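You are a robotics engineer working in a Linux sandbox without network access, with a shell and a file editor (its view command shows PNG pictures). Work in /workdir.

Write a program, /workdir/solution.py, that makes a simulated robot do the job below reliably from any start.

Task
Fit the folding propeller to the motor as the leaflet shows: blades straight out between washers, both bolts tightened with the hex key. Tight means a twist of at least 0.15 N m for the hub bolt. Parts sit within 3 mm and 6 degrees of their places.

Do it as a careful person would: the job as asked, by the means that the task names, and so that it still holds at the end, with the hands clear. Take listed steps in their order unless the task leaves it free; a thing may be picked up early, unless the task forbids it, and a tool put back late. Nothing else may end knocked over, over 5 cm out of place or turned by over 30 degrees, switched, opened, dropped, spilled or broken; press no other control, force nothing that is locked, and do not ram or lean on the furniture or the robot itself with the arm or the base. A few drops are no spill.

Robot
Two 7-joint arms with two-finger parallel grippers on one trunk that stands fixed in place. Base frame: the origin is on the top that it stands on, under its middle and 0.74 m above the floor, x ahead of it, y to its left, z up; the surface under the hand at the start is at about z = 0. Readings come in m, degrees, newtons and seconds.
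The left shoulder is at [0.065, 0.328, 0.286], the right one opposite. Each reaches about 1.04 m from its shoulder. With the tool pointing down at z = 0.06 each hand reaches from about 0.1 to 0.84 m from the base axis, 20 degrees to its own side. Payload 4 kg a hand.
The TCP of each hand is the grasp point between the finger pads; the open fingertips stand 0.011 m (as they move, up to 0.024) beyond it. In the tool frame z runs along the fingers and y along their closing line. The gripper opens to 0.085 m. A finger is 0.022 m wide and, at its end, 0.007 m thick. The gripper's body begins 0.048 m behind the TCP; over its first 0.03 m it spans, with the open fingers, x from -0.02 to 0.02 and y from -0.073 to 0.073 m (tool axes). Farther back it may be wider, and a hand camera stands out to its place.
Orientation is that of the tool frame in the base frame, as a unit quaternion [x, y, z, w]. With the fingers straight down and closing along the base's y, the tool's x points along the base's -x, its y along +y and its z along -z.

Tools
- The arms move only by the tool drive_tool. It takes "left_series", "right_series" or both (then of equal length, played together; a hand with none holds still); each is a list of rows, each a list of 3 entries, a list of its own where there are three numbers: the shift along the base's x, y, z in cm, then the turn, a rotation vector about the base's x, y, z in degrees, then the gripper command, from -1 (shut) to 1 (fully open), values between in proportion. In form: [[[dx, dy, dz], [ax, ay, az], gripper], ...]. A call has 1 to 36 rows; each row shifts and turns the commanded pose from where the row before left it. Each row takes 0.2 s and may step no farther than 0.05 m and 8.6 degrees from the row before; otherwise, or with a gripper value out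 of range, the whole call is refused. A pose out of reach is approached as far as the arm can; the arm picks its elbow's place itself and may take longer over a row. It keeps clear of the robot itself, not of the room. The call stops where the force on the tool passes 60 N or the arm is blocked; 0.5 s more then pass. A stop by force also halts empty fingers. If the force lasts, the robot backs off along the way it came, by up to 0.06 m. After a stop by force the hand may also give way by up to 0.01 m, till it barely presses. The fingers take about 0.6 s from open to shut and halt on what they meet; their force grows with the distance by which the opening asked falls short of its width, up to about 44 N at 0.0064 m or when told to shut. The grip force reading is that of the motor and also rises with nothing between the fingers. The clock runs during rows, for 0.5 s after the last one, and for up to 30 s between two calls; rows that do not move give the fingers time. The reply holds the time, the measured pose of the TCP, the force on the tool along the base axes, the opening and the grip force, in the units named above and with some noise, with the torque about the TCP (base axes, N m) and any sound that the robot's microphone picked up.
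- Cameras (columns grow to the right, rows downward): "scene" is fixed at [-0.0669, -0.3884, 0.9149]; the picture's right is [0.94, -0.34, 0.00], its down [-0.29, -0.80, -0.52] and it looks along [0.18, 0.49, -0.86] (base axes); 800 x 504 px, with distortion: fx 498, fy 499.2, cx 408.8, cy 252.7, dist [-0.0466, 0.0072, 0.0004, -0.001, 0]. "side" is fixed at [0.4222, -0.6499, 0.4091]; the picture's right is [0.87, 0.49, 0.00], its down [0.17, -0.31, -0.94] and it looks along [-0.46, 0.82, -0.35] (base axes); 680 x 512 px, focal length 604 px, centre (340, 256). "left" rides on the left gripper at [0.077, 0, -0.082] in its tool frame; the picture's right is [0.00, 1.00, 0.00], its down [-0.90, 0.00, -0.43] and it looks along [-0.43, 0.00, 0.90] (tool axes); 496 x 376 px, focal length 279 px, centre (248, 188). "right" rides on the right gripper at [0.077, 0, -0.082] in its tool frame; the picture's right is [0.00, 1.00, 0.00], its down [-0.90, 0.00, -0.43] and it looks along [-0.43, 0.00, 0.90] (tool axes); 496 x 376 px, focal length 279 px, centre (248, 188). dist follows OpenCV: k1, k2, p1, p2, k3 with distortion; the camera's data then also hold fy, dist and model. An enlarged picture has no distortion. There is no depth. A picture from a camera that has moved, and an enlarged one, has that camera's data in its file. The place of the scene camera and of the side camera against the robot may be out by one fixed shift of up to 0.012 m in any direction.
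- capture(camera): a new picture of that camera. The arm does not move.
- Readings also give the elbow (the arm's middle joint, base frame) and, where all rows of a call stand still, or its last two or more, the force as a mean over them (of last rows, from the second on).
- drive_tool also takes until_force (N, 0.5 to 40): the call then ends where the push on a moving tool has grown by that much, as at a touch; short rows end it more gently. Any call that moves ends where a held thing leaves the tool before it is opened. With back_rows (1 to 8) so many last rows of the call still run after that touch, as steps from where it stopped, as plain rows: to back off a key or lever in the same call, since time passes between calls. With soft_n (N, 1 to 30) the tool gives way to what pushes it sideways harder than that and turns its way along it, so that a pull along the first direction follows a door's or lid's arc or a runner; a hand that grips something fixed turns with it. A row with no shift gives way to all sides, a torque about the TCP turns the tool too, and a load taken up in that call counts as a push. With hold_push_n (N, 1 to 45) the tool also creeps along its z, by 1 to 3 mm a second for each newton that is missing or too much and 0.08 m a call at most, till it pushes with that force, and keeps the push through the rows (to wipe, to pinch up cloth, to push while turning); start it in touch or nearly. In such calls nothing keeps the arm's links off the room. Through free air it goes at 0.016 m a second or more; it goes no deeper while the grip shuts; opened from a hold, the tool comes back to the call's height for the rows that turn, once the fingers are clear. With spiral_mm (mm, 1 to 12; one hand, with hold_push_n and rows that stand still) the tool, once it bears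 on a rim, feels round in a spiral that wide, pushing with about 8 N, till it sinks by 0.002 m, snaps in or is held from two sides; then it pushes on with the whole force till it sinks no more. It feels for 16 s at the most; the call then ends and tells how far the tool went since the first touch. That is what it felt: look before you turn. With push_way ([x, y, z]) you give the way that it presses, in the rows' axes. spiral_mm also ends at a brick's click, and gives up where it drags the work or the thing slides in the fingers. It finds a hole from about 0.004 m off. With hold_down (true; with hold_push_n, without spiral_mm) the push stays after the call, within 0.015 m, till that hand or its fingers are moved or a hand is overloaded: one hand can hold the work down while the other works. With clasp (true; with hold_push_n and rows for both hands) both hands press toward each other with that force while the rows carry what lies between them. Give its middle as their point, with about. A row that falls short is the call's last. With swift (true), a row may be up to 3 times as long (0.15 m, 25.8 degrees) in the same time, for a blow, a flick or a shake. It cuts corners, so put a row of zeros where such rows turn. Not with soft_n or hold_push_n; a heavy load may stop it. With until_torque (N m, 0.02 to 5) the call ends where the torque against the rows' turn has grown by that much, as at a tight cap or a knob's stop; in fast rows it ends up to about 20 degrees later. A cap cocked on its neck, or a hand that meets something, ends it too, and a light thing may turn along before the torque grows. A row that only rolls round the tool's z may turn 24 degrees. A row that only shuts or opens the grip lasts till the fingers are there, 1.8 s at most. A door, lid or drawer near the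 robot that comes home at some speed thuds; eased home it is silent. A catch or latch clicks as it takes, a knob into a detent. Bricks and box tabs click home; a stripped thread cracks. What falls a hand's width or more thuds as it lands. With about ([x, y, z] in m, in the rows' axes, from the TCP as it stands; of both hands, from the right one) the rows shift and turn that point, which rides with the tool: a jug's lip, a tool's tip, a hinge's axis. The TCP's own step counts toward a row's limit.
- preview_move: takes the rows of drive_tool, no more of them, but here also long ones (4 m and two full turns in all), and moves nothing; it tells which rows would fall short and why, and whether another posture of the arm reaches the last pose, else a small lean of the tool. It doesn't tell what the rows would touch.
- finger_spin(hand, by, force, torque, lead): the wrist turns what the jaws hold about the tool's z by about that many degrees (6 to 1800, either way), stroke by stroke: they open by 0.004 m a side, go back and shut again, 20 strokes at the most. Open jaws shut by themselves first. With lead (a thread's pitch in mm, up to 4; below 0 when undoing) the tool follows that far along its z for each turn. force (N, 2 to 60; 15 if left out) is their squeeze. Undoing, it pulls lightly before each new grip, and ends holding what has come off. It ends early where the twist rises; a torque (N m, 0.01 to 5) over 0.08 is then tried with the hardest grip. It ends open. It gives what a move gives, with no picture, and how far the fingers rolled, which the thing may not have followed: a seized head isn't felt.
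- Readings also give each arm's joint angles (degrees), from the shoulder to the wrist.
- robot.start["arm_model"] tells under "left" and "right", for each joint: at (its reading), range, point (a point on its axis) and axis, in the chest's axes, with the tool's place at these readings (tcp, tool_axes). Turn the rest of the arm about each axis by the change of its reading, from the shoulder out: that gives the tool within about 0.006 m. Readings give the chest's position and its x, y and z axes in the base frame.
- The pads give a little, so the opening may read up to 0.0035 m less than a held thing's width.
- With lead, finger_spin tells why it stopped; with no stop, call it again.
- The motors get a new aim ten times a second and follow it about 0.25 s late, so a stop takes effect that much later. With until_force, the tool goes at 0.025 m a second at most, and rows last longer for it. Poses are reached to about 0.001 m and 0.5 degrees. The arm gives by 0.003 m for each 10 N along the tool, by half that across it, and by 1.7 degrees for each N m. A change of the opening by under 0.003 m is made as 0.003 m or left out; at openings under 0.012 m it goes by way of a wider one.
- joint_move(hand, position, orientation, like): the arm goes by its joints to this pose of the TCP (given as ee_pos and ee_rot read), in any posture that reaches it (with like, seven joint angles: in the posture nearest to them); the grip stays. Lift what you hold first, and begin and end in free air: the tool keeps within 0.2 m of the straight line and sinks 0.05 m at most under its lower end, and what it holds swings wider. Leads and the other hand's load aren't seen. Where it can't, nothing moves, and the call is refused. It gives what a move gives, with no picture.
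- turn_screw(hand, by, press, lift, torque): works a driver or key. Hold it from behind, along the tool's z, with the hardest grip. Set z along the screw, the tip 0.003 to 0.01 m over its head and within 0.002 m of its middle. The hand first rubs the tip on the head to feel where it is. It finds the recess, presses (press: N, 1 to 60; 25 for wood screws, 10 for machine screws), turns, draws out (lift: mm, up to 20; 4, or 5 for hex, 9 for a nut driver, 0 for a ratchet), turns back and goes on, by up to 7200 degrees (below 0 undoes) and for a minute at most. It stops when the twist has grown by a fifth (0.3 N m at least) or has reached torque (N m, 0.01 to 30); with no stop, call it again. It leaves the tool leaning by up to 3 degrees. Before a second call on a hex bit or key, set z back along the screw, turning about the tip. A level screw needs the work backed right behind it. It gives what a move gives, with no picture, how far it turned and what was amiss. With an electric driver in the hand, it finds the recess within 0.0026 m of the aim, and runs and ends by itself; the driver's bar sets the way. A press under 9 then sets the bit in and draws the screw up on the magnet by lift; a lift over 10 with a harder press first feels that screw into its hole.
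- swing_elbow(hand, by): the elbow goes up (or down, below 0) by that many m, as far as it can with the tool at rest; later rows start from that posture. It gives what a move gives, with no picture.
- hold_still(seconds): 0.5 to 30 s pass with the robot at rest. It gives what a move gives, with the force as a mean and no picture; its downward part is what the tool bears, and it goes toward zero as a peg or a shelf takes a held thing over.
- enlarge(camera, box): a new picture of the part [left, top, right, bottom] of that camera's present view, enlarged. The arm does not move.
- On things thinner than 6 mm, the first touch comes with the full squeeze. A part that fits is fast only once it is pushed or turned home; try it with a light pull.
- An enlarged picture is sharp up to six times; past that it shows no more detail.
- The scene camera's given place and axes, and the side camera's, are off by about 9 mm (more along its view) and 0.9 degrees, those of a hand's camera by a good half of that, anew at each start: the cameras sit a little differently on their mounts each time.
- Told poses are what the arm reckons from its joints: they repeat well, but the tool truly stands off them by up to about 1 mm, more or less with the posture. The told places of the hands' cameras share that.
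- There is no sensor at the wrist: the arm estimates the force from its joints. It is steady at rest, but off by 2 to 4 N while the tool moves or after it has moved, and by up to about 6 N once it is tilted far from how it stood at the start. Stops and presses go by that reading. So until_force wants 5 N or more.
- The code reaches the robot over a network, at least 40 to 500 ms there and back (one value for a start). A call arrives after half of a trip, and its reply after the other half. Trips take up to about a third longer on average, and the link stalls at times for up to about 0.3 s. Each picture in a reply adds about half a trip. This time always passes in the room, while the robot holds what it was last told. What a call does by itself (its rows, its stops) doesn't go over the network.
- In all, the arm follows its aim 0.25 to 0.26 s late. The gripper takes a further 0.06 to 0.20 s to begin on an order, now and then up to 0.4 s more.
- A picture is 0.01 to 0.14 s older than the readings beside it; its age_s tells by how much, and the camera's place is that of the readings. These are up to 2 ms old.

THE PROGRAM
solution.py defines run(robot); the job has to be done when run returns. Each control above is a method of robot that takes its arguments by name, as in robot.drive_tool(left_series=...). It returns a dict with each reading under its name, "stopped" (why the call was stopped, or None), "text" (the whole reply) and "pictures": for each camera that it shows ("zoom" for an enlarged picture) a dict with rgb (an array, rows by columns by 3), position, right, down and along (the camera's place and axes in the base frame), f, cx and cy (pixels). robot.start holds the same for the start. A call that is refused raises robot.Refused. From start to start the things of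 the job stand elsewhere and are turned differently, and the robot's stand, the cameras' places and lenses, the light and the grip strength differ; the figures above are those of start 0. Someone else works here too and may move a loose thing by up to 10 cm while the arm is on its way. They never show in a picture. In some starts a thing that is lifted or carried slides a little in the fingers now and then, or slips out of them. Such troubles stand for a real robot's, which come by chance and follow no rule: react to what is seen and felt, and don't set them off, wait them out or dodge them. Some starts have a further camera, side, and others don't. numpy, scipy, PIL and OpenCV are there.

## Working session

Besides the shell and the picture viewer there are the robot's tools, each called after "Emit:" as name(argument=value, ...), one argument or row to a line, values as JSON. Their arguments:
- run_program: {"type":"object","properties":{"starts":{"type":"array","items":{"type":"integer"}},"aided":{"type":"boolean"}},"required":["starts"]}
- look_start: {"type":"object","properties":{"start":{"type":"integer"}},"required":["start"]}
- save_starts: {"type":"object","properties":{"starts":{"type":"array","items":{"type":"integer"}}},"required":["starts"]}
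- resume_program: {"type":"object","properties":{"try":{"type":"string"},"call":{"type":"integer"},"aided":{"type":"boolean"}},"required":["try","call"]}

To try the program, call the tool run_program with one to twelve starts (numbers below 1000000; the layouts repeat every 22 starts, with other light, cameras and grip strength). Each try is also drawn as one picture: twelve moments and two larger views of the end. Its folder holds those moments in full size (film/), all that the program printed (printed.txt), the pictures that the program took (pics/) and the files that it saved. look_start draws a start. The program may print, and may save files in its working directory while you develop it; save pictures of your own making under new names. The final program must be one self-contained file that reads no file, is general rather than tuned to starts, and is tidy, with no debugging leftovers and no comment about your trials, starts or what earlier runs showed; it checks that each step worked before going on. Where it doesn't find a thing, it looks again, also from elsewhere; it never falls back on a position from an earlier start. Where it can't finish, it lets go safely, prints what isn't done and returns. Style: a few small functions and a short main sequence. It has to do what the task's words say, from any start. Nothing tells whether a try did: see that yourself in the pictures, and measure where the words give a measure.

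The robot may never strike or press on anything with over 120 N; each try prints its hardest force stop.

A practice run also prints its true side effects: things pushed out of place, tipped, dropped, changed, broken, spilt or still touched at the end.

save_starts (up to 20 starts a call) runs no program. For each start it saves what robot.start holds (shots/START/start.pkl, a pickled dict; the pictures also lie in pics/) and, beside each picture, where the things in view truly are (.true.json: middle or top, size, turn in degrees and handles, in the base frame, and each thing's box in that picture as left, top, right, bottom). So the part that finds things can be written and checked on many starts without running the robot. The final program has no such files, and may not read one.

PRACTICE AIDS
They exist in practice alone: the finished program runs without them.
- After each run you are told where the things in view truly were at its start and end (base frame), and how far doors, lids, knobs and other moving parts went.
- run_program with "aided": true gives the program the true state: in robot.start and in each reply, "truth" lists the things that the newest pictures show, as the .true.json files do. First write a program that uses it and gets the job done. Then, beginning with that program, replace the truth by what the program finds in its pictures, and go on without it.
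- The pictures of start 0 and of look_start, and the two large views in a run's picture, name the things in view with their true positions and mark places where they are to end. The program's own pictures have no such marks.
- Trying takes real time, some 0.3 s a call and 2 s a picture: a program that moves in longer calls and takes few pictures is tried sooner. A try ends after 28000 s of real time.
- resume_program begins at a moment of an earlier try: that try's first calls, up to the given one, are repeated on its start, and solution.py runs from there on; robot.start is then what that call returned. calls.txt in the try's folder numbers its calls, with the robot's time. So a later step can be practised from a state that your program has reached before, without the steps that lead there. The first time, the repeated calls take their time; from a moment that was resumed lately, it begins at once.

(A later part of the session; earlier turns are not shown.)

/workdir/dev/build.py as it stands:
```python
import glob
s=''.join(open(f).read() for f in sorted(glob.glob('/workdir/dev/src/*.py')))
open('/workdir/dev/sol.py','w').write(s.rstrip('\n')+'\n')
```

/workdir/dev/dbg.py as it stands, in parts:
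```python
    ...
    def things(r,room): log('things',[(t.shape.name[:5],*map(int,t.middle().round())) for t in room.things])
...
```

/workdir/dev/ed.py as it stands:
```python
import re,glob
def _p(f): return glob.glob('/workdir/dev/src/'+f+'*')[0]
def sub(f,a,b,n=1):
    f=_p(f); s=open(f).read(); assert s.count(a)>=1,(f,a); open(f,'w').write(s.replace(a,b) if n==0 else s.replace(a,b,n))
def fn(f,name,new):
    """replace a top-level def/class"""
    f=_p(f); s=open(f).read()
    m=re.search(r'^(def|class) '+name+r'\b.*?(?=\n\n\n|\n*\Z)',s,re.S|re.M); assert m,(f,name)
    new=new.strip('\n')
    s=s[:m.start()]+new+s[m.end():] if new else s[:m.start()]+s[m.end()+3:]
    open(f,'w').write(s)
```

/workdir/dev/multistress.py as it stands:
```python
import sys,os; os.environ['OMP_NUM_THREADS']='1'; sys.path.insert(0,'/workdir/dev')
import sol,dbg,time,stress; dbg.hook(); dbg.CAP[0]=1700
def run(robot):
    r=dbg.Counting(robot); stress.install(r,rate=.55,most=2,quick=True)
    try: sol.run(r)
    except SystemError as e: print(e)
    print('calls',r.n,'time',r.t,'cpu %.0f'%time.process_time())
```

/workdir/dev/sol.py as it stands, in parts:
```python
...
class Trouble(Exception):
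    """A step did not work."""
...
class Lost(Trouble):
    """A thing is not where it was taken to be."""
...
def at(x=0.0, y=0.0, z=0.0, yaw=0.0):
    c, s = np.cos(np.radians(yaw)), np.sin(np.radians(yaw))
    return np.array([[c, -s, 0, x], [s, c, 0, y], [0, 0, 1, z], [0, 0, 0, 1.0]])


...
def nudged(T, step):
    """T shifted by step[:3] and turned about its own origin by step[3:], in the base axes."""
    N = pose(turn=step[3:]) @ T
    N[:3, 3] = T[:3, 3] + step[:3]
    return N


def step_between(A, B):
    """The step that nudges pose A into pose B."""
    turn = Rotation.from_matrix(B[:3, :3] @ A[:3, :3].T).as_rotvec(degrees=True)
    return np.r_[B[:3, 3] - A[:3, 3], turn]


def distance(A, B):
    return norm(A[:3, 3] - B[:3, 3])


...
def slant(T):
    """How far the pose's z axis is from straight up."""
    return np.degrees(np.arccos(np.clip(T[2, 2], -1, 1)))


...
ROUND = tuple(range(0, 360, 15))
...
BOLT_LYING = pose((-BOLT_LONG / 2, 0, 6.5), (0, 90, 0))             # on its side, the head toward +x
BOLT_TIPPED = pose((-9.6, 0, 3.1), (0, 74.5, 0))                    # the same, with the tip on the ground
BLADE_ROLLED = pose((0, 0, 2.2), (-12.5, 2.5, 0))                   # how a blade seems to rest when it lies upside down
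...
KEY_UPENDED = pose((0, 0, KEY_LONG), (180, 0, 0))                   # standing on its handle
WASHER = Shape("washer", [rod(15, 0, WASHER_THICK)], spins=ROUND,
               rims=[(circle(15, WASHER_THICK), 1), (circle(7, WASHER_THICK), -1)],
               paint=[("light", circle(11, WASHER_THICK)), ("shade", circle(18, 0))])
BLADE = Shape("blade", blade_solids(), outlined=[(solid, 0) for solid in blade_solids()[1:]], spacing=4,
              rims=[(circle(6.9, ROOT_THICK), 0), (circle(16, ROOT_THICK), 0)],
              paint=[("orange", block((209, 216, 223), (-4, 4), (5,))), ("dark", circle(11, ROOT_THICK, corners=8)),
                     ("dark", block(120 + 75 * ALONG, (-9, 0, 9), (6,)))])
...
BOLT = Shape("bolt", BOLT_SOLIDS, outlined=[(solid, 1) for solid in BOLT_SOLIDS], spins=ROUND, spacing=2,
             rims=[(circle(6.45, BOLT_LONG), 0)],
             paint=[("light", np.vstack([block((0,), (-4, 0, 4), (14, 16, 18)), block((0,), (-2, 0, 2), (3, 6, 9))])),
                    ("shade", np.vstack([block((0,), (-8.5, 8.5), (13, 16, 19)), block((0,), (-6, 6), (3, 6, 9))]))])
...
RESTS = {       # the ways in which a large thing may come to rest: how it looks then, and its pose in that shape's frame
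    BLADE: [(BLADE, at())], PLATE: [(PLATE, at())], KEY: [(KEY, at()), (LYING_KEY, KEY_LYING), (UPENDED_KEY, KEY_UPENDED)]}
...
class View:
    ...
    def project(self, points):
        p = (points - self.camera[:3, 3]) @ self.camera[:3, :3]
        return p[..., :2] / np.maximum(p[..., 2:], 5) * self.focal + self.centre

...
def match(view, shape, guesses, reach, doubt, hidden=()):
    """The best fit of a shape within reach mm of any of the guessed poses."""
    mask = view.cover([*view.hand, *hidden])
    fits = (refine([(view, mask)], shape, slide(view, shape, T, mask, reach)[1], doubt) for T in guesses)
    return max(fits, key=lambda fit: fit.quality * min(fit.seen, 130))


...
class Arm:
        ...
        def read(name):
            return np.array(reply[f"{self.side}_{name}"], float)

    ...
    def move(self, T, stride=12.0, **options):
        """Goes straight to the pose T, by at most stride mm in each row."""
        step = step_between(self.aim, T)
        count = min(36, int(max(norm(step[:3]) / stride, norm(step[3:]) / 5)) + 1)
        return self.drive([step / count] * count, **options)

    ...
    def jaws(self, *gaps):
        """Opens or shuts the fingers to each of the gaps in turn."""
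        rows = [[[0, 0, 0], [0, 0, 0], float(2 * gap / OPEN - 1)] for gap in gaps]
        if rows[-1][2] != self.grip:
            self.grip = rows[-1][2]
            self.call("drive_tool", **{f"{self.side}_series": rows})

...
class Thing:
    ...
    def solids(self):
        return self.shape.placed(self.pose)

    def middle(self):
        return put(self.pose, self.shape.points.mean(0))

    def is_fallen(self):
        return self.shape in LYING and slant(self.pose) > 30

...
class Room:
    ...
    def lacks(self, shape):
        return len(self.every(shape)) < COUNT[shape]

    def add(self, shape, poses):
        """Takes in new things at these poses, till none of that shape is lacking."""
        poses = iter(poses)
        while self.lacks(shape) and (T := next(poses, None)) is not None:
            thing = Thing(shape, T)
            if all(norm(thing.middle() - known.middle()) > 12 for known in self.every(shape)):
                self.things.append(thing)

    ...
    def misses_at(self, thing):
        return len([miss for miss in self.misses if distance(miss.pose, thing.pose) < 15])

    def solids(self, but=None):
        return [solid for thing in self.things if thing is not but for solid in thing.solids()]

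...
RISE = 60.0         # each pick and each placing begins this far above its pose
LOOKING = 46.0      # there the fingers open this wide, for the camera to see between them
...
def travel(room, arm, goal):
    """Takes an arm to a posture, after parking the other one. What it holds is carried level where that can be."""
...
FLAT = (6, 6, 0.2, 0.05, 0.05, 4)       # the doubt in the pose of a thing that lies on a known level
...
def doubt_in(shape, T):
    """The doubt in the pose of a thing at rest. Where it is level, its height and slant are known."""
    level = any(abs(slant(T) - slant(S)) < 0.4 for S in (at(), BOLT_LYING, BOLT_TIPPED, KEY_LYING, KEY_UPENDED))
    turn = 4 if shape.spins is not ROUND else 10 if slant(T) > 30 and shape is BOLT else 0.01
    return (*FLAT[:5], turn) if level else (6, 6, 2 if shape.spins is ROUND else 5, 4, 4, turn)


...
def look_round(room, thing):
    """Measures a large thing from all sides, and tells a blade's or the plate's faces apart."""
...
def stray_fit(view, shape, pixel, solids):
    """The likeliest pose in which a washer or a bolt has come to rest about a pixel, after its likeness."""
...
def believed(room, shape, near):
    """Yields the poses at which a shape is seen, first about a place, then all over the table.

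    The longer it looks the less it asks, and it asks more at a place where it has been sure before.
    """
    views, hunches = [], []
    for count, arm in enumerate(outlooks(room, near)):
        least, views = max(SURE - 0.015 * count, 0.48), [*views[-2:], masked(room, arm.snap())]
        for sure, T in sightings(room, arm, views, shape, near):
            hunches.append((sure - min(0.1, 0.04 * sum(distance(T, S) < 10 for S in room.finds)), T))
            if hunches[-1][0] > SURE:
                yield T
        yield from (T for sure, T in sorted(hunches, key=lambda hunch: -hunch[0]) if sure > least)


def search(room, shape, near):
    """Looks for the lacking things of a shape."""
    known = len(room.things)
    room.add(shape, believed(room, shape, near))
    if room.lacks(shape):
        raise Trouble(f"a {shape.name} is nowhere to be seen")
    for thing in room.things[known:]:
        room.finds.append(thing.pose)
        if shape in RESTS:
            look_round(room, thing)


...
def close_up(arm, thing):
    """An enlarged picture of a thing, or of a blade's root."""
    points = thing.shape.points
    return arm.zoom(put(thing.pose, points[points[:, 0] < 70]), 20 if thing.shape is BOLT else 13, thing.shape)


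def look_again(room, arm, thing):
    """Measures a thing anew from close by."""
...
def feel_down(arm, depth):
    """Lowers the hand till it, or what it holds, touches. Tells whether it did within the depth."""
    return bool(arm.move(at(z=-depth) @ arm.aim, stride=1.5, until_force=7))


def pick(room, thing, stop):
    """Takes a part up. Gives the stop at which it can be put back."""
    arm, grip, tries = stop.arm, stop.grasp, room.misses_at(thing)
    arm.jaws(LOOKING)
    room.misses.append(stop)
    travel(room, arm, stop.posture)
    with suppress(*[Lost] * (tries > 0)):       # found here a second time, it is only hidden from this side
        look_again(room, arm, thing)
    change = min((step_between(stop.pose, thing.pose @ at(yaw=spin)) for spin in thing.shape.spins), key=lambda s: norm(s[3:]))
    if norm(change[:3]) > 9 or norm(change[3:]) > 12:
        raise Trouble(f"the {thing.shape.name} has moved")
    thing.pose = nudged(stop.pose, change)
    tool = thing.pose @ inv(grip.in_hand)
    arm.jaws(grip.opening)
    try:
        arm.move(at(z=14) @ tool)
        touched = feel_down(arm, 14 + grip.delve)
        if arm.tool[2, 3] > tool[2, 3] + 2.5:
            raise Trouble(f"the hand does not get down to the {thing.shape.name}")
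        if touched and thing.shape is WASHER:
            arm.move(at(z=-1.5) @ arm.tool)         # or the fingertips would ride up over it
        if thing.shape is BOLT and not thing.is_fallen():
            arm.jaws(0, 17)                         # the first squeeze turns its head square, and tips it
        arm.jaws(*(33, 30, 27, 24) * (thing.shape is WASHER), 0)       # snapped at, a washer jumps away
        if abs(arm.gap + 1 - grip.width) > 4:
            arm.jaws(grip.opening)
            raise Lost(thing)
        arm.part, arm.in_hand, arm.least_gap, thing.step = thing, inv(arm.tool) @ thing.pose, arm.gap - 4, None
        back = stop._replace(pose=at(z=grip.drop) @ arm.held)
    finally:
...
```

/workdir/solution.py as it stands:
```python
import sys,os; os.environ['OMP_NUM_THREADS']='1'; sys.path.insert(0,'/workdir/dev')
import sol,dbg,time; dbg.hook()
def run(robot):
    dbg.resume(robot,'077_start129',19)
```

```bash
cd /workdir/dev; cat > e1.py <<'E'
from ed import *
fn('g_finding','doubt_in','''def doubt_in(shape, T):
    """The doubt in the pose of a thing at rest. Its height and slant are known if it is level, or was seen from all sides."""
    level = any(abs(slant(T) - slant(S)) < 0.4 for S in (at(), BOLT_LYING, BOLT_TIPPED, KEY_UPENDED))
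    turn = 4 if shape.spins is not ROUND else 10 if slant(T) > 30 and shape is BOLT else 0.01
    return (6, 6, *(FLAT[2:5] if level else (0.6, 0.4, 0.4) if shape in RESTS else (2, 4, 4)), turn)
''')
fn('h_handling','look_again','''def look_again(room, arm, thing):
    """Measures a thing anew from close by."""
    arm.jaws(LOOKING)
    shape, view, others = thing.shape, close_up(arm, thing), room.solids(but=thing)
    hidden = [solid for solid in others if solid[:, 2].max() > thing.middle()[2]]
    rolled = BLADE_ROLLED if shape is BLADE and thing.face_up is False else at()
    fit = match(view, shape, [thing.pose @ rolled], 8, doubt_in(shape, thing.pose), hidden)
    sure, T, least = fit.quality, fit.pose @ inv(rolled), 0.75 if shape is BOLT else 0.6
    if slant(thing.pose) > 3 and (shape is BOLT or shape is WASHER and sure < 0.72):        # it may lean another way
        (sure, T), least = stray_fit(view, shape, view.project(thing.middle()), others), 0.4
    if sure < least:
        raise Lost(thing)
    thing.pose = T
''')
E
python3 e1.py; python3 build.py; cat o24.py | head -30; cat stress.py
```

```text
import pickle,glob,sys,sol,dbg
from sol import *
out=[]
for f in sorted(glob.glob('../runs/0[56]*/dbg/*_fallen.pkl'))[int(sys.argv[1])::2]:
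    try: room,views,shape,truth=pickle.load(open(f,'rb'))
    except Exception as e: continue
    if shape not in RESTS or '066_start5' in f and int(f[-14:-11])>110: continue
    k={'blade':'blade','clamp plate':'plate','hex key':'key'}[shape.name]
    ts=[t for t in truth if k in t['name']]
    for q,T in fallen_things(room,views,shape):
        c=put(T,(shape.points.max(0)+shape.points.min(0))/2)
        e=min([norm(1000*np.array(t['centre'])-c) for t in ts],default=999)
        out.append((k,e<15,round(float(q),2),f[8:19]+f[-14:-11]))
for k in ('blade','plate','key'):
    print(k,'true',sorted(o[2] for o in out if o[0]==k and o[1])); print('  false',sorted([o[2:] for o in out if o[0]==k and not o[1]])[::-1][:5])
"""Drops each part once on purpose, to practise the recovery."""
import sol,dbg,time,zlib
from sol import *
def install(robot,rate=1.0,shapes=None,seed=None,most=1,quick=False):
    rng=np.random.default_rng(int(time.time()) if seed is None else seed); done=[]; cur=[None]; plan=[None]
    for name in ('fit_part','key_round'):
        def make(f):
            def g(room,step):
                cur[0]=step.number; return f(room,step)
            return g
        setattr(sol,name,make(getattr(sol,name)))
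    def drop(arm,v):
        thing=arm.part; arm.part=None; p=arm.held[:3,3].round()
        step=np.r_[v*0.2,0,0,0]; g=arm.grip; arm.grip=float(2*(arm.gap+9)/OPEN-1)
        arm.drive([step,step]); arm.drive([-step,-step]); thing.pose=arm.held
        dbg.log('DROP',thing.shape.name,p,v.round()); raise Lost(thing)
    _travel=sol.travel; _swing=Arm.swing; _way=sol.waypoints
    def travel(room,arm,goal):
        plan[0]=None
        if arm.part and done.count(cur[0])<(most*2 if cur[0]==10 else most) and (not shapes or arm.part.shape.name in shapes) and np.abs(goal-arm.joints).max()>15:
            if rng.random()<rate: done.append(cur[0]); plan[0]=[min(1,rng.uniform(0,1.2)),arm.tool.copy(),arm.chain.forward(goal[None])[0][0],room]
        _travel(room,arm,goal)
        if plan[0] and arm.part:
            plan[0]=None; arm.move(at(*rng.normal(0,8,2),-rng.uniform(0,30))@arm.aim); drop(arm,np.zeros(3))
    def swing(arm,posture):
        if plan[0] and arm.part:
            u,A,B,room=plan[0]; ps=np.linspace(arm.joints,posture,20); Ts=arm.chain.forward(ps)[0]
            for i,T in enumerate(Ts):
                if i and u<1 and distance(T,A)/(distance(T,A)+distance(T,B))>u:
                    plan[0]=None; _swing(arm,ps[i]); v=(T-Ts[i-1])[:3,3]*(1,1,0); drop(arm,v/norm(v)*rng.uniform(0,100))
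        return _swing(arm,posture)
    sol.travel=travel; Arm.swing=swing
    if quick:
        def find_head(room,arm,bolt,sweep): sol.travel(room,arm,sweep.posture); bolt.firm=True; return at(),0,8
        sol.find_head=find_head; sol.tighten=lambda *a: True
```

```bash
cd /workdir/dev; sed -i 's/(at(), BOLT_LYING, BOLT_TIPPED, KEY_UPENDED))/(at(), BOLT_LYING, BOLT_TIPPED, KEY_LYING, KEY_UPENDED))/' src/g_finding.py; python3 build.py; ps aux | grep "[o]37.py" | awk '{print $2}' | xargs -r kill; cd ..; cp dev/multistress.py solution.py
```

```text
(no output)
```

Emit:
run_program(
  starts=[136,139,141,148],
  aided=true,
)

```text
start 136: the program ran to its end; ended at 4207 s after 1700 calls; force stops 0; side effects: fp key is still touched; picture: runs/079_start136/film.png
truly, at the start (base frame, m): propeller blade middle [0.238, 0.077, 0.007], turned 0.0 degrees; nylon washer middle [0.055, -0.575, 0.016], turned -90.0 degrees; nylon washer middle [0.103, -0.575, 0.016], turned -88.0 degrees; propeller blade middle [0.177, 0.234, 0.007], turned 1.0 degrees; nylon washer middle [0.055, -0.625, 0.016], turned -90.0 degrees; nylon washer middle [0.102, -0.625, 0.016], turned -90.0 degrees; clamp plate middle [0.065, -0.225, 0.004], turned 126.0 degrees; hub bolt middle [0.145, -0.575, 0.015], turned -90.0 degrees; hub bolt middle [0.145, -0.625, 0.015], turned -90.0 degrees; t-handle hex key middle [0.205, -0.6, 0.066], turned -90.0 degrees; leaflet middle [0.364, -0.221, 0.133], turned -78.0 degrees
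truly, at the end (base frame, m): propeller blade middle [0.155, -0.387, 0.061], turned -90.0 degrees; nylon washer middle [0.155, -0.223, 0.053], turned -68.0 degrees; nylon washer middle [0.155, -0.277, 0.053], turned 44.0 degrees; propeller blade middle [0.155, -0.113, 0.061], turned 90.0 degrees; nylon washer middle [0.155, -0.223, 0.066], turned 72.0 degrees; nylon washer middle [0.156, -0.277, 0.066], turned 115.0 degrees; clamp plate middle [0.155, -0.25, 0.071], turned -90.0 degrees; hub bolt middle [0.155, -0.277, 0.078], turned -165.0 degrees; hub bolt middle [0.155, -0.223, 0.079], turned 75.0 degrees; t-handle hex key middle [0.256, -0.629, 0.114], turned 90.0 degrees; tape measure middle [0.52, -0.77, 0.033], turned -107.0 degrees; leaflet middle [0.367, -0.221, 0.133], turned -78.0 degrees
Trying again: the bolt has moved.
Trying again: the bolt has moved.
Trying again: the bolt has moved.
Trying again: the bolt has moved.
Trying again: the bolt has moved.
Trying again: the bolt has moved.
Trying again: the bolt has moved.
Trying again: the bolt has moved.
dev cap
calls 1702 time 4206.7 cpu 610

start 139: the program ran to its end; ended at 2650 s after 1145 calls; force stops 0; side effects: none; picture: runs/079_start139/film.png
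truly, at the start (base frame, m): propeller blade middle [0.176, -0.504, 0.007], turned -148.0 degrees; nylon washer middle [0.245, 0.075, 0.016], turned 90.0 degrees; nylon washer middle [0.198, 0.075, 0.016], turned 90.0 degrees; propeller blade middle [0.096, -0.687, 0.007], turned -177.0 degrees; nylon washer middle [0.245, 0.125, 0.016], turned 90.0 degrees; nylon washer middle [0.198, 0.125, 0.016], turned 90.0 degrees; clamp plate middle [0.063, -0.21, 0.004], turned -107.0 degrees; hub bolt middle [0.155, 0.075, 0.015], turned 90.0 degrees; hub bolt middle [0.139, 0.126, 0.012], turned 37.0 degrees
truly, at the end (base frame, m): propeller blade middle [0.146, -0.386, 0.061], turned -90.0 degrees; nylon washer middle [0.144, -0.223, 0.053], turned 26.0 degrees; nylon washer middle [0.145, -0.277, 0.053], turned 120.0 degrees; propeller blade middle [0.148, -0.113, 0.061], turned 89.0 degrees; nylon washer middle [0.144, -0.277, 0.066], turned 93.0 degrees; nylon washer middle [0.145, -0.223, 0.066], turned 72.0 degrees; clamp plate middle [0.145, -0.25, 0.071], turned -91.0 degrees; hub bolt middle [0.145, -0.223, 0.078], turned -108.0 degrees; hub bolt middle [0.145, -0.277, 0.078], turned -13.0 degrees
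Trying again: the hand does not get down to the blade.
Trying again: the hand does not get down to the blade.
Trying again: the hand does not get down to the blade.
Trying again: the hand does not get down to the blade.
Trying again: the hand does not get down to the blade.
Trying again: the hand does not get down to the blade.
Trying again: the washer has moved.
Trying again: the bolt has moved.
Trying again: the bolt has moved.
Trying again: the bolt has moved.
Trying again: the bolt has moved.
calls 1145 time 2649.9 cpu 296

start 141: the program ran to its end; ended at 1136 s after 544 calls; force stops 0; side effects: fp high1 on the floor; picture: runs/079_start141/film.png
truly, at the start (base frame, m): propeller blade middle [0.175, -0.471, 0.007], turned -169.0 degrees; nylon washer middle [0.295, 0.125, 0.016], turned 90.0 degrees; nylon washer middle [0.248, 0.125, 0.016], turned 90.0 degrees; propeller blade middle [0.183, -0.648, 0.007], turned 167.0 degrees; nylon washer middle [0.295, 0.175, 0.016], turned 90.0 degrees; nylon washer middle [0.248, 0.175, 0.016], turned 90.0 degrees; clamp plate middle [0.324, -0.004, 0.004], turned -25.0 degrees; hub bolt middle [0.205, 0.125, 0.015], turned 90.0 degrees; hub bolt middle [0.205, 0.175, 0.015], turned 90.0 degrees; t-handle hex key middle [0.145, 0.15, 0.066], turned 90.0 degrees
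truly, at the end (base frame, m): propeller blade middle [0.194, -0.337, 0.061], turned -90.0 degrees; nylon washer middle [0.195, -0.173, 0.053], turned -21.0 degrees; nylon washer middle [0.195, -0.227, 0.053], turned -120.0 degrees; propeller blade middle [0.196, -0.064, 0.061], turned 90.0 degrees; nylon washer middle [0.295, 0.175, 0.016], turned 90.0 degrees; nylon washer middle [0.465, -0.358, -0.739], turned -113.0 degrees; clamp plate middle [0.324, -0.004, 0.004], turned -25.0 degrees; hub bolt middle [0.205, 0.125, 0.015], turned 90.0 degrees; hub bolt middle [0.205, 0.175, 0.015], turned 90.0 degrees
Trying again: the washer has moved.
Trying again: the washer has moved.
Trying again: the washer has moved.
Trying again: the washer has moved.
Stopped: a washer is nowhere to be seen. Not done: fit a washer, fit a washer, fit a clamp plate, fit a bolt, fit a bolt, tighten a bolt, tighten a bolt.
calls 544 time 1136.0 cpu 217

start 148: the program ran to its end; ended at 2267 s after 1011 calls; force stops 0; side effects: none; picture: runs/079_start148/film.png
truly, at the start (base frame, m): propeller blade middle [0.204, 0.012, 0.007], turned -158.0 degrees; nylon washer middle [0.245, 0.575, 0.016], turned 90.0 degrees; nylon washer middle [0.198, 0.575, 0.016], turned 90.0 degrees; propeller blade middle [0.085, -0.175, 0.007], turned -152.0 degrees; nylon washer middle [0.245, 0.625, 0.016], turned 90.0 degrees; nylon washer middle [0.198, 0.625, 0.016], turned 90.0 degrees; clamp plate middle [0.162, 0.514, 0.004], turned 164.0 degrees; hub bolt middle [0.155, 0.575, 0.015], turned 90.0 degrees; hub bolt middle [0.155, 0.625, 0.015], turned 90.0 degrees; t-handle hex key middle [0.095, 0.6, 0.066], turned 90.0 degrees; tape measure middle [-0.22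, 0.77, 0.033], turned 73.0 degrees
truly, at the end (base frame, m): propeller blade middle [0.145, 0.387, 0.061], turned 90.0 degrees; nylon washer middle [0.145, 0.277, 0.053], turned -42.0 degrees; nylon washer middle [0.089, 0.277, 0.008], turned -83.0 degrees; propeller blade middle [0.144, 0.113, 0.061], turned -91.0 degrees; nylon washer middle [0.146, 0.277, 0.066], turned 74.0 degrees; nylon washer middle [0.145, 0.223, 0.053], turned 125.0 degrees; clamp plate middle [0.162, 0.514, 0.004], turned 164.0 degrees; hub bolt middle [0.155, 0.575, 0.015], turned 90.0 degrees; hub bolt middle [0.155, 0.625, 0.015], turned 90.0 degrees
Stopped: it does not work to fit a washer. Not done: fit a washer, fit a clamp plate, fit a bolt, fit a bolt, tighten a bolt, tighten a bolt.
calls 1011 time 2266.5 cpu 571
```

```bash
cd /workdir; python3 dev/dr.py '079_*' | sed 's/the bolt has moved/mv/g; s/the washer has moved/mv/g; s/the hand does not get down to the /nodown /g' | cut -c1-700 | grep -v "^$"
```

```text
== 079_start136
66 S2 p DROP F[232 -307 1]0° p !pick F[225 -313 1]0° p DROP F[96 -96 7]21° p !pick F[97 -89 4]26° drag F[89 -93 1]0° p 
214 S4 p DROP F[184 192 6]0° p 
285 S5 p DROP F[245 -308 1]0° p DROP F[243 -284 1]0° p !travel F[254 -277 1]0° p 
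405 S7 p DROP F[60 -127 4]0° p !set_down F[244 190 4]0° p !set_down F[307 289 4]0° p DROP F[214 -17 8]7° drag F[217 -11 4]0° drag F[237 37 4]0° p 
716 S8 p DROP F[146 -483 6]90°(off 13 true 74°) p 
774 S9 drag F[106 -499 6]75° p p DROP F[148 -625 17]0° p DROP F[172 -277 81]74°(off 9 true 0°) p !pick(mv) p !pick(mv) p !pick(mv) p !pick(mv) p !pick(mv) p !pick(mv) drag F[260 -320 7]90° p !pick(mv) p !pick(mv) p p p 
1302 S10 p DROP F[239 -28 58]55°(off 9 true 90°) p !pick F[240 -26 37]90° drag F[239 -26 38]90° p DROP F[297 4 9]90°(off 5 true 86°) p DROP F[299 53 27]180°(off 52 true 90°) p !pick F[299 70 9]90° p DROP F[202 187 9]90° p p
calls 1702 time 4206.7 cpu 610
== 079_start139
65 S2 p DROP F[212 -162 3]17° p DROP F[113 -234 47]20°(off 2 true 0°) p 
154 S4 p !pick(nodown ) p !pick(nodown ) p !pick(nodown ) p !pick(nodown ) p !pick(nodown ) p !pick(nodown ) drag F[193 -737 6]0° p DROP F[176 -659 6]0° p 
315 S5 p DROP F[259 -334 1]0° p DROP F[214 -307 2]21°(off 1 true 0°) p 
385 S6 drag F[270 -330 1]0° p !travel F[-12 -145 1]0° p !pick F[-17 -142 1]0° p DROP F[99 -192 9]0° p !pick F[89 -186 12]13° drag F[56 -169 8]14°(off 1 true 156°) p !pick(mv) p 
592 S9 p DROP F[281 71 6]90° 
623 S4 
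623 S9 p !pick(mv) p DROP F[350 103 8]180° drag F[344 89 8]180°? drag F[345 68 8]180° drag F[346 49 6]74° p !pick(mv) p !pick(mv) p !pick(mv) p p p 
903 S10 p DROP F[175 136 14]93° 
949 S4 
949 S10 p DROP F[191 238 9]90° 
993 S4 
993 S10 p DROP F[-10 83 30]74° p DROP F[16 62 9]90°(off 5 true 90°) p p
calls 1145 time 2649.9 cpu 296
== 079_start141
74 S2 p DROP F[252 -112 9]22° p !pick(mv) p !pick(mv) p !pick(mv) p !pick F[253 -101 13]24°(off 6 true 23°) p !pick(mv) p DROP F[336 -272 1]0° p 
201 S4 p !pick F[230 -599 6]0°? p DROP F[207 -577 6]0°? p 
296 S5 p DROP F[312 -257 1]0° p DROP !search(a washer is nowhere to be seen)
calls 544 time 1136.0 cpu 217
== 079_start148
43 S1 p DROP F[131 240 55]21°(off 2 true 180°) p !pick F[110 242 47]15° p !pick F[85 202 7]19° p DROP F[86 280 5]43°(off 3 true 26°) !plan_drag F[87 279 12]69°(off 4 true 25°) p 
156 S2 p DROP F[184 236 43]0° p 
224 S4 p DROP F[116 -139 6]0° p DROP F[148 100 49]21° p !set_down F[133 -132 6]0° p 
408 S6 !plan_drag F[89 278 5]25°(off 3 true 25°) !plan_drag F[86 279 6]24° !plan_drag F[86 278 6]25° !plan_drag F[87 279 6]25° !plan_drag !travel(the left arm finds no free way) F[90 277 6]28° !plan_drag F[87 279 6]25° !plan_drag F[87 278 11]69°(off 3 true 25°) !plan_drag !travel(the left arm finds no free way) F[89 277 9]32° !plan_drag F[89 278 5]25° !plan_drag F[86 278 6]25° !plan_drag F[86 279 6]25° !plan_drag !travel(the left arm finds no free way) F[89 277 7]25° !plan_drag F[88 280 6]25°(off 3 true 25°) !plan_drag F[89 277 7]26° !plan_drag F[88 279 7]22° !plan_drag F[87 279 6]24° !plan_drag F[89 278 5]25° !plan_drag F[86 279 10]70°(off 3 true 25°) !plan_drag !travel(the left arm finds n
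calls 1011 time 2266.5 cpu 571
```

```bash
cd /workdir; awk -F'[][]' '$2>=154 && $2<=215' runs/079_start139/trace.txt | sed 's/  */ /g; s/; the commanded.*//' | cut -c1-230 | head -24; echo; awk -F'[][]' '$2>=880 && $2<=1130' runs/079_start136/trace.txt | grep "DROP\|found\|pick \|!!\|drag\|f1\|look_again" | sed 's/  */ /g; s/; the commanded.*//' | cut -c1-135 | head -30
```

```text
[154] #38 look_again blade q0.79 n164 [-0.3 -0.6 0. -0. 0. 0. ] TRUE-seen [ 0.5 -0.3 0.2] yaw -0.0 tilt 1.0
[154] STEP 5 fit a blade 4 t 348 cpu 29
[154] pick blade r m-0.0 t25 yaw-177 at [ 205. -681. -0.] w 32 44
[159] #39 look_again blade q0.85 n225 [ 0.9 -0.7 -0. 0. -0. 0.1] TRUE-seen [-0.4 0.5 0.8] yaw 0.1 tilt 0.0
[162] feel False short 3.0 F [-1. -1. 7.] 
[163] !! in pick : the hand does not get down to the blade
[163] STEP 6 fit a blade 4 t 377 cpu 30
[163] pick blade r m-3.7 t45 yaw-177 at [ 206. -682. -0.] w 32 44
[166] #40 look_again blade q0.19 n194 [-0.4 2.1 0. -0. 0. -0.5] TRUE-seen [ 79. -28.5 0.8] yaw 1.5 tilt 0.0
[169] feel True short 3.4 F [-2. -1. 3.] 
[170] !! in pick : the hand does not get down to the blade
[170] STEP 7 fit a blade 4 t 390 cpu 31
[170] pick blade r m-0.1 t25 yaw3 at [ 206. -682. -0.] w 32 44
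[175] #41 look_again blade q0.16 n219 [-2. 2.6 0. -0. -0. 0.3] TRUE-seen [ 80.6 -28.7 0.8] yaw 0.8 tilt 0.0
[178] feel False short 3.1 F [-1. -0. 7.] 
[179] !! in pick : the hand does not get down to the blade
[179] STEP 8 fit a blade 4 t 422 cpu 35
[179] pick blade r m-2.4 t25 yaw-157 at [ 206. -682. -0.] w 32 44
[184] #42 look_again blade q0.15 n201 [ 1.7 2.5 0. -0. 0. -0.9] TRUE-seen [ 77. -30.7 0.8] yaw 2.0 tilt 0.0
[187] feel True short 3.6 F [-0. 0. 3.] 
[188] !! in pick : the hand does not get down to the blade
[188] STEP 9 fit a blade 4 t 454 cpu 40
[188] pick blade r m-4.1 t25 yaw-177 at [ 206. -682. -0.] w 32 44
[191] #43 look_again blade q0.14 n230 [ 5.2 2.8 0. 0. 0. -0.5] TRUE-seen [ 74.5 -30.4 0.8] yaw 1.6 tilt 0.0

[888] DROP bolt [ 168. -269. 124.] [0. 0. 0.]
[888] !! in set_down : a bolt is lost
[893] #162 stray bolt 0.48 f1027 [ 181. -274. 47.] slant 37 head 158 TRUE-seen [-5.3 1.6 29.6] yaw -50.6 tilt 0.0
[894] #163 stray bolt -0.18 f1024 [ 139. -253. 78.] slant 75 head 0 TRUE-seen [ 21.1 -16.7 4.4] yaw -50.3 tilt 0.0
[895] #164 stray bolt 0.24 f1343 [ 127. -382. 11.] slant 75 head 178 TRUE-seen [ 52.4 111.9 71.2] yaw -48.0 tilt 0.0
[896] #165 stray bolt 0.28 f1342 [ 127. -207. 11.] slant 75 head -179 TRUE-seen [ 38.1 -16.1 65.2] yaw 74.3 tilt 0.0
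[897] #166 stray bolt 0.34 f1326 [187. -62. 11.] slant 74 head -11 TRUE-seen [ -41. -159.6 65.2] yaw 85.6 tilt 0.0
[898] #167 stray bolt 0.36 f1355 [ 127. -437. 11.] slant 75 head 179 TRUE-seen [ 52.3 166.4 71.2] yaw -48.8 tilt 0.0
[900] #170 stray bolt 0.44 f1027 [ 181. -274. 47.] slant 43 head 154 TRUE-seen [-5.2 0.5 30.8] yaw -47.2 tilt 0.0
[902] #175 stray bolt 0.43 f1027 [ 165. -281. 48.] slant 90 head 39 TRUE-seen [-2.6 4.8 36.5] yaw 87.4 tilt 0.0
[903] #176 stray bolt 0.32 f1071 [ 144. -165. 11.] slant 74 head -137 TRUE-seen [ 17.9 -51.8 65.2] yaw 32.4 tilt 0.0
[905] #180 stray bolt 0.42 f1027 [ 165. -281. 48.] slant 90 head 39 TRUE-seen [-2.7 4.8 36.5] yaw 85.7 tilt 0.0
[907] #184 stray bolt 0.40 f1027 [ 165. -281. 48.] slant 90 head 42 TRUE-seen [-2.8 4.7 36.5] yaw 86.0 tilt 0.0
[909] #187 stray bolt 0.39 f1024 [ 165. -281. 48.] slant 90 head 40 TRUE-seen [-2.6 4.6 36.5] yaw 87.9 tilt 0.0
[911] #190 stray bolt 0.41 f1027 [ 165. -281. 48.] slant 90 head 39 TRUE-seen [-2.7 4.8 36.5] yaw 80.1 tilt 0.0
[913] #195 stray bolt 0.45 f1027 [ 180. -259. 78.] slant 74 head -130 TRUE-seen [-4.2 -3.3 4.4] yaw 80.5 tilt 0.0
[914] #196 stray bolt 0.34 f1071 [ 144. -164. 11.] slant 74 head -133 TRUE-seen [ 17.8 -51.7 65.2] yaw 27.8 tilt 0.0
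[916] #200 stray bolt 0.41 f1024 [ 165. -281. 48.] slant 90 head 42 TRUE-seen [-2.8 4.8 36.5] yaw 87.2 tilt 0.0
[920] #208 stray bolt 0.43 f1126 [ 180. -272. 81.] slant 90 head 179 TRUE-seen [-0.4 1.9 3.7] yaw -35.1 tilt 0.0
[921] #209 stray bolt -0.26 f1124 [ 142. -255. 78.] slant 74 head 14 TRUE-seen [ 18.4 -17.2 4.4] yaw -63.6 tilt 0.0
[922] #210 stray bolt 0.37 f1440 [ 206. -102. 14.] slant 90 head 95 TRUE-seen [ -49.8 -130.6 64.5] yaw -7.6 tilt 0.0
[923] #211 stray bolt 0.23 f1440 [ 189. -208. 14.] slant 90 head -11 TRUE-seen [-43.9 -12.8 64.5] yaw 86.4 tilt 0.0
[924] #212 stray bolt 0.39 f1435 [ 188. -441. 14.] slant 90 head -0 TRUE-seen [-28.4 170.6 70.5] yaw -57.2 tilt 0.0
[926] #216 stray bolt 0.44 f1126 [ 180. -268. 81.] slant 90 head -167 TRUE-seen [-0.2 0.4 3.7] yaw -57.6 tilt 0.0
[928] #218 stray bolt 0.52 f1278 [ 167. -250. 48.] slant 90 head 90 TRUE-seen [-12.3 16.5 30.5] yaw -8.8 tilt 0.0
[930] #220 stray bolt 0.37 f1435 [ 205. -425. 14.] slant 90 head -96 TRUE-seen [-33.8 164.5 70.5] yaw 17.9 tilt 0.0
[933] #225 stray bolt 0.55 f1126 [ 151. -272. 78.] slant 74 head 0 TRUE-seen [9.5 1.8 4.4] yaw -50.2 tilt 0.0
[934] #226 stray bolt 0.51 f1245 [ 167. -230. 48.] slant 90 head -89 TRUE-seen [-12.3 17.1 30.5] yaw -36.3 tilt 0.0
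[936] #229 stray bolt 0.46 f1126 [ 180. -272. 81.] slant 90 head -180 TRUE-seen [-0.5 1.7 3.7] yaw -43.0 tilt 0.0
[942] #237 stray bolt 0.59 f1114 [ 172. -289. 78.] slant 74 head 91 TRUE-seen [-1.6 9.2 4.4] yaw 38.6 tilt 0.0
```

```bash
cd /workdir/dev; cat > e1.py <<'E'
from ed import *
fn('h_handling','pick','''def pick(room, thing, stop):
    """Takes a part up. Gives the stop at which it can be put back."""
    arm, grip = stop.arm, stop.grasp
    found_again = room.misses_at(thing) > 0 and room.finds_at(thing.pose) > 0
    room.misses.append(stop)
    arm.jaws(LOOKING)
    travel(room, arm, stop.posture)
    with suppress(*[Lost] * found_again):       # then it is only hidden from this side
        look_again(room, arm, thing)
    change = min((step_between(stop.pose, thing.pose @ at(yaw=spin)) for spin in thing.shape.spins), key=lambda s: norm(s[3:]))
    if norm(change[:3]) > 9 or norm(change[3:]) > 12:
        raise Trouble(f"the {thing.shape.name} has moved")
    thing.pose = nudged(stop.pose, change)
    tool = thing.pose @ inv(grip.in_hand)
    try:
        grip_at(arm, thing, tool, grip)
        back = stop._replace(pose=at(z=grip.drop) @ arm.held)
    finally:
        arm.move(at(z=RISE) @ tool)
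    room.misses.pop()
    return back
''')
sub('h_handling','''def pick(room, thing, stop):''','''def grip_at(arm, thing, tool, grip):
    """Lowers the open hand to the pose tool and shuts it on a part. Its height and its gap tell whether the part is there."""
    arm.jaws(grip.opening)
    arm.move(at(z=14) @ tool)
    touched = feel_down(arm, 14 + grip.delve)
    if arm.tool[2, 3] > tool[2, 3] + 2.5:
        raise Lost(thing)
    if touched and thing.shape is WASHER:
        arm.move(at(z=-1.5) @ arm.tool)         # or the fingertips would ride up over it
    if thing.shape is BOLT and not thing.is_fallen():
        arm.jaws(0, 17)                         # the first squeeze turns its head square, and tips it
    arm.jaws(*(33, 30, 27, 24) * (thing.shape is WASHER), 0)       # snapped at, a washer jumps away
    if abs(arm.gap + 1 - grip.width) > 4:
        arm.jaws(grip.opening)
        raise Lost(thing)
    arm.part, arm.in_hand, arm.least_gap, thing.step = thing, inv(arm.tool) @ thing.pose, arm.gap - 4, None


def pick(room, thing, stop):''')
sub('e_room','''    def solids(self, but=None):''','''    def finds_at(self, T):
        return len([find for find in self.finds if distance(find, T) < 10])

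    def solids(self, but=None):''')
sub('g_finding','0.04 * sum(distance(T, S) < 10 for S in room.finds)','0.04 * room.finds_at(T)')
fn('g_finding','search','''def search(room, shape, near):
    """Looks for the lacking things of a shape."""
    known = len(room.things)
    room.add(shape, believed(room, shape, near))
    if room.lacks(shape):
        raise Trouble(f"a {shape.name} is nowhere to be seen")
    for thing in room.things[known:]:
        if shape in RESTS:
            look_round(room, thing)
        room.finds.append(thing.pose)
''')
E
python3 e1.py; python3 build.py; sed -n 44,175p src/a_geometry.py; sed -n 30,90p src/d_arms.py; python3 -m pyflakes sol.py 2>/dev/null | head; awk '{ if (length>135) n++ } END {print n+0, "lines over 135"}' sol.py
```

```text
    T = np.eye(4)
    T[:3, :3] = Rotation.from_rotvec(turn, degrees=True).as_matrix()
    T[:3, 3] = place
    return T


def at(x=0.0, y=0.0, z=0.0, yaw=0.0):
    c, s = np.cos(np.radians(yaw)), np.sin(np.radians(yaw))
    return np.array([[c, -s, 0, x], [s, c, 0, y], [0, 0, 1, z], [0, 0, 0, 1.0]])


def put(T, points):
    return np.asarray(points, float) @ T[:3, :3].T + T[:3, 3]


def nudged(T, step):
    """T shifted by step[:3] and turned about its own origin by step[3:], in the base axes."""
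    N = pose(turn=step[3:]) @ T
    N[:3, 3] = T[:3, 3] + step[:3]
    return N


def step_between(A, B):
    """The step that nudges pose A into pose B."""
    turn = Rotation.from_matrix(B[:3, :3] @ A[:3, :3].T).as_rotvec(degrees=True)
    return np.r_[B[:3, 3] - A[:3, 3], turn]


def distance(A, B):
    return norm(A[:3, 3] - B[:3, 3])


def heading(vector):
    return np.degrees(np.arctan2(vector[1], vector[0]))


def slant(T):
    """How far the pose's z axis is from straight up."""
    return np.degrees(np.arccos(np.clip(T[2, 2], -1, 1)))


def pointing_down(tilt):
    """The tool turned fingers down, the camera on the -x side and raised by the tilt."""
    return pose(turn=(0, 180 + tilt, 0))


def rotations(axis, angles):
    """Rotation matrices about one axis, for many angles."""
    x, y, z = axis
    K, a = np.array([[0, -z, y], [z, 0, -x], [-y, x, 0]]), np.radians(angles)[:, None, None]
    return np.eye(3) + np.sin(a) * K + (1 - np.cos(a)) * (K @ K)


def circle(radius, z, x=0.0, y=0.0, corners=32):
    a = np.linspace(0, 2 * np.pi, corners, endpoint=False)
    return np.c_[x + radius * np.cos(a), y + radius * np.sin(a), np.full(corners, float(z))]


def oval(z):
    """The outline that the hub's bar and the clamp plate share."""
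    rim = circle(17, z, corners=36) @ at(yaw=5)[:3, :3].T
    rim[:, 0] += POST * np.sign(rim[:, 0])
    return rim


def prism(rim, bottom):
    return np.vstack([rim, rim * (1, 1, 0) + (0, 0, bottom)])


def rod(radius, bottom, top, x=0.0, y=0.0):
    return prism(circle(radius, top, x, y), bottom)


def block(xs, ys, zs):
    return np.array(list(product(xs, ys, zs)), float)


def rounded(solid, radius):
    """A solid grown by a radius on all sides."""
    ways = np.array([way for way in product((-1, 0, 1), repeat=3) if any(way)])
    return (solid[:, None] + radius * ways / norm(ways, axis=1)[:, None]).reshape(-1, 3)


def skin(solid, spacing):
    """Points all over the surface of a convex solid."""
    points = []
    for a, b, c in solid[ConvexHull(solid).simplices]:
        t = np.linspace(0, 1, int(2 * max(norm(b - a), norm(c - a), norm(c - b)) / spacing) + 2)
        u, v = (w.reshape(-1, 1) for w in np.meshgrid(t, t))
        points.append((a + u * (b - a) + v * (c - a))[(u + v)[:, 0] <= 1.0001])
    points = np.vstack(points)
    return points[np.unique(np.round(points / spacing), axis=0, return_index=True)[1]]


def bounds(solids, rounding=0.0):
    """Rows of middle, half size and corner radius of the box round each solid."""
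    return np.array([[*(s.max(0) + s.min(0)) / 2, *np.ptp(s, axis=0) / 2, rounding] for s in solids])


def box_distance(points, boxes):
    """For each point, how far it is from the nearest of the boxes."""
    out = np.maximum(np.abs(points[:, None] - boxes[:, :3]) - boxes[:, 3:6], 0)
    return (np.sqrt((out * out).sum(2)) - boxes[:, 6]).min(1)


def heights(solids, project, size):
    """A map of the top heights of the solids, where project gives the pixels of their points."""
    image = np.zeros(size[::-1], np.float32)
    for solid in sorted(solids, key=lambda s: s[:, 2].max()):
        outline = cv2.convexHull(project(solid).clip(-9999, 9999).astype(np.int32))
        cv2.fillConvexPoly(image, outline, max(solid[:, 2].max(), 0.1))
    return image


def rested(points, solids):
    """The motion that lifts a thing with these points from the bare table onto the solids that stand there."""
    foot = points.mean(0) * (1, 1, 0)
    relief = cv2.erode(heights(solids, lambda p: (p - foot)[:, :2] + 200, (400, 400)), None)
    x, y, _ = (points - foot).T
    under = relief[(y + 200).astype(int).clip(0, 399), (x + 200).astype(int).clip(0, 399)]
    if np.ptp(under) == 0:
        return at(z=under[0])
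    facets = ConvexHull(np.vstack([np.c_[x, y, under], (0, 0, -9)])).equations
    *normal, offset = max(facets[facets[:, 2] > 0.1], key=lambda facet: facet[3] / facet[2])
    return pose(foot - (0, 0, offset / normal[2]), np.degrees(np.cross((0, 0, 1), normal))) @ at(*-foot)


def beads(a, b, radius):
    """A row of balls (x, y, z, radius) from a to b."""
    count = int(norm(np.subtract(b, a)) / (0.45 * radius)) + 2
    return np.c_[np.linspace(a, b, count), np.full(count, float(radius))]

        """Tool poses, joint places and joint axes for rows of joint angles."""
        T, pivots, axes = np.tile(np.eye(4), (len(postures), 1, 1)), [], []
        for pivot, axis, angles in zip(self.pivots, self.axes, (postures - self.read_at).T):
            pivots.append(T[:, :3, :3] @ pivot + T[:, :3, 3])
            axes.append(T[:, :3, :3] @ axis)
            T[:, :3, :3] = T[:, :3, :3] @ rotations(axis, angles)
            T[:, :3, 3] = pivots[-1] - T[:, :3, :3] @ pivot
        return T @ self.tool, np.stack(pivots, 1), np.stack(axes, 1)

    def postures(self, T, swivels=np.arange(-75, 76, 15)):
        """Joint angles that reach T, for each elbow swivel and branch, or None beyond reach."""
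        upper, fore, hand = self.lengths
        wrist = T[:3, 3] - hand * T[:3, 2] - self.shoulder
        line = wrist / norm(wrist)
        foot = (upper ** 2 - fore ** 2 + wrist @ wrist) / (2 * norm(wrist))
        if abs(foot) >= upper:
            return None
        up = np.array([-1e-3, 0, 1]) - line[2] * line
        elbow = foot * line + np.sqrt(upper ** 2 - foot ** 2) * rotations(line, swivels) @ (up / norm(up))
        y, z, rows = (0, 1, 0), (0, 0, 1), []
        for front in (1, -1):
            q1, q2 = heading(front * elbow.T), front * np.degrees(np.arccos((elbow[:, 2] / upper).clip(-1, 1)))
            R = rotations(z, q1) @ rotations(y, q2)
            forearm = np.einsum("nji,nj->in", R, wrist - elbow)
            q3, q4 = heading(forearm), np.degrees(np.arctan2(norm(forearm[:2], axis=0), forearm[2]))
            W = (R @ rotations(z, q3) @ rotations(y, q4)).transpose(0, 2, 1) @ T[:3, :3] @ self.upright[:3, :3].T
            for bend in (1, -1):
                q6 = bend * np.degrees(np.arccos(W[:, 2, 2].clip(-1, 1)))
                rows.append(np.c_[q1, q2, q3, q4, heading(bend * W[:, :2, 2].T), q6,
                                  heading(bend * (W[:, 2, :2] * (-1, 1)).T)])
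        return self.polished(np.vstack(rows) * self.senses, T)

    def polished(self, postures, T, steps=2):
        """Newton steps from postures that nearly reach the pose T, or each its own."""
        for _ in range(steps):
            tools, pivots, axes = self.forward(postures)
            turn = np.cross(tools[:, :3, :3], T[..., :3, :3], axis=-2).sum(2) / 2
            error = np.c_[(T[..., :3, 3] - tools[:, :3, 3]) / 300, turn]
            slope = np.dstack([np.cross(axes, tools[:, None, :3, 3] - pivots) / 300, axes])
            pull = np.linalg.solve(slope.transpose(0, 2, 1) @ slope + 1e-3 * np.eye(6), error[..., None])
            postures = postures + np.degrees(slope @ pull)[..., 0]
        return (postures + 180) % 360 - 180

    def slack(self, postures):
        """How far each posture is from the nearest end of a joint."""
        return np.minimum(postures - self.limits[:, 0], self.limits[:, 1] - postures).min(-1)

    def column(self):
        """Balls for the base and shoulder, which never move."""
        x, y, z = self.shoulder
        return np.vstack([beads((x, y, 0), (x, y, z), 47), beads((x - 35, y, 20), (x - 35, y, 70), 33)])

    def links(self, pivots):
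        """Balls for the upper arm (the first eight) and the forearm, for each set of joint places."""
        upper = np.linspace(pivots[:, 1], pivots[:, 3], 9, axis=1)[:, 1:]
        fore = np.linspace(pivots[:, 3], pivots[:, 5], 8, axis=1)[:, 1:]
        radii = np.r_[56, 52, 48, 48, 48, 48, 52, 60, 52, 46, 42, 42, 42, 44, 48]
        return np.dstack([np.hstack([upper, fore]), np.tile(radii, (len(pivots), 1))])

    def balls(self, posture):
        """Balls round the whole arm and its hand."""
1 lines over 135
```

```bash
cd /workdir; python3 dev/build.py; wc dev/sol.py; python3 -c "import ast;ast.parse(open('dev/sol.py').read())"; grep -n "open(\|import " dev/sol.py | head -30; ls runs | tail -5
```

```text
  2098  14150 106228 dev/sol.py
6:from collections import namedtuple
7:from contextlib import suppress
8:from functools import cached_property
9:from itertools import accumulate, islice, product, takewhile
11:import cv2
12:import numpy as np
13:from numpy.linalg import inv, norm
14:from scipy.spatial import ConvexHull
15:from scipy.spatial.distance import cdist
16:from scipy.spatial.transform import Rotation
822:    def lies_open(self, thing):
1480:    known = [thing for other in (WASHER, BOLT, LEAFLET) for thing in room.every(other) if room.lies_open(thing)]
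2035:        for part in [thing for thing in room.things if thing.step == step.number and room.lies_open(thing)]:
078_start129
079_start136
079_start139
079_start141
079_start148
```

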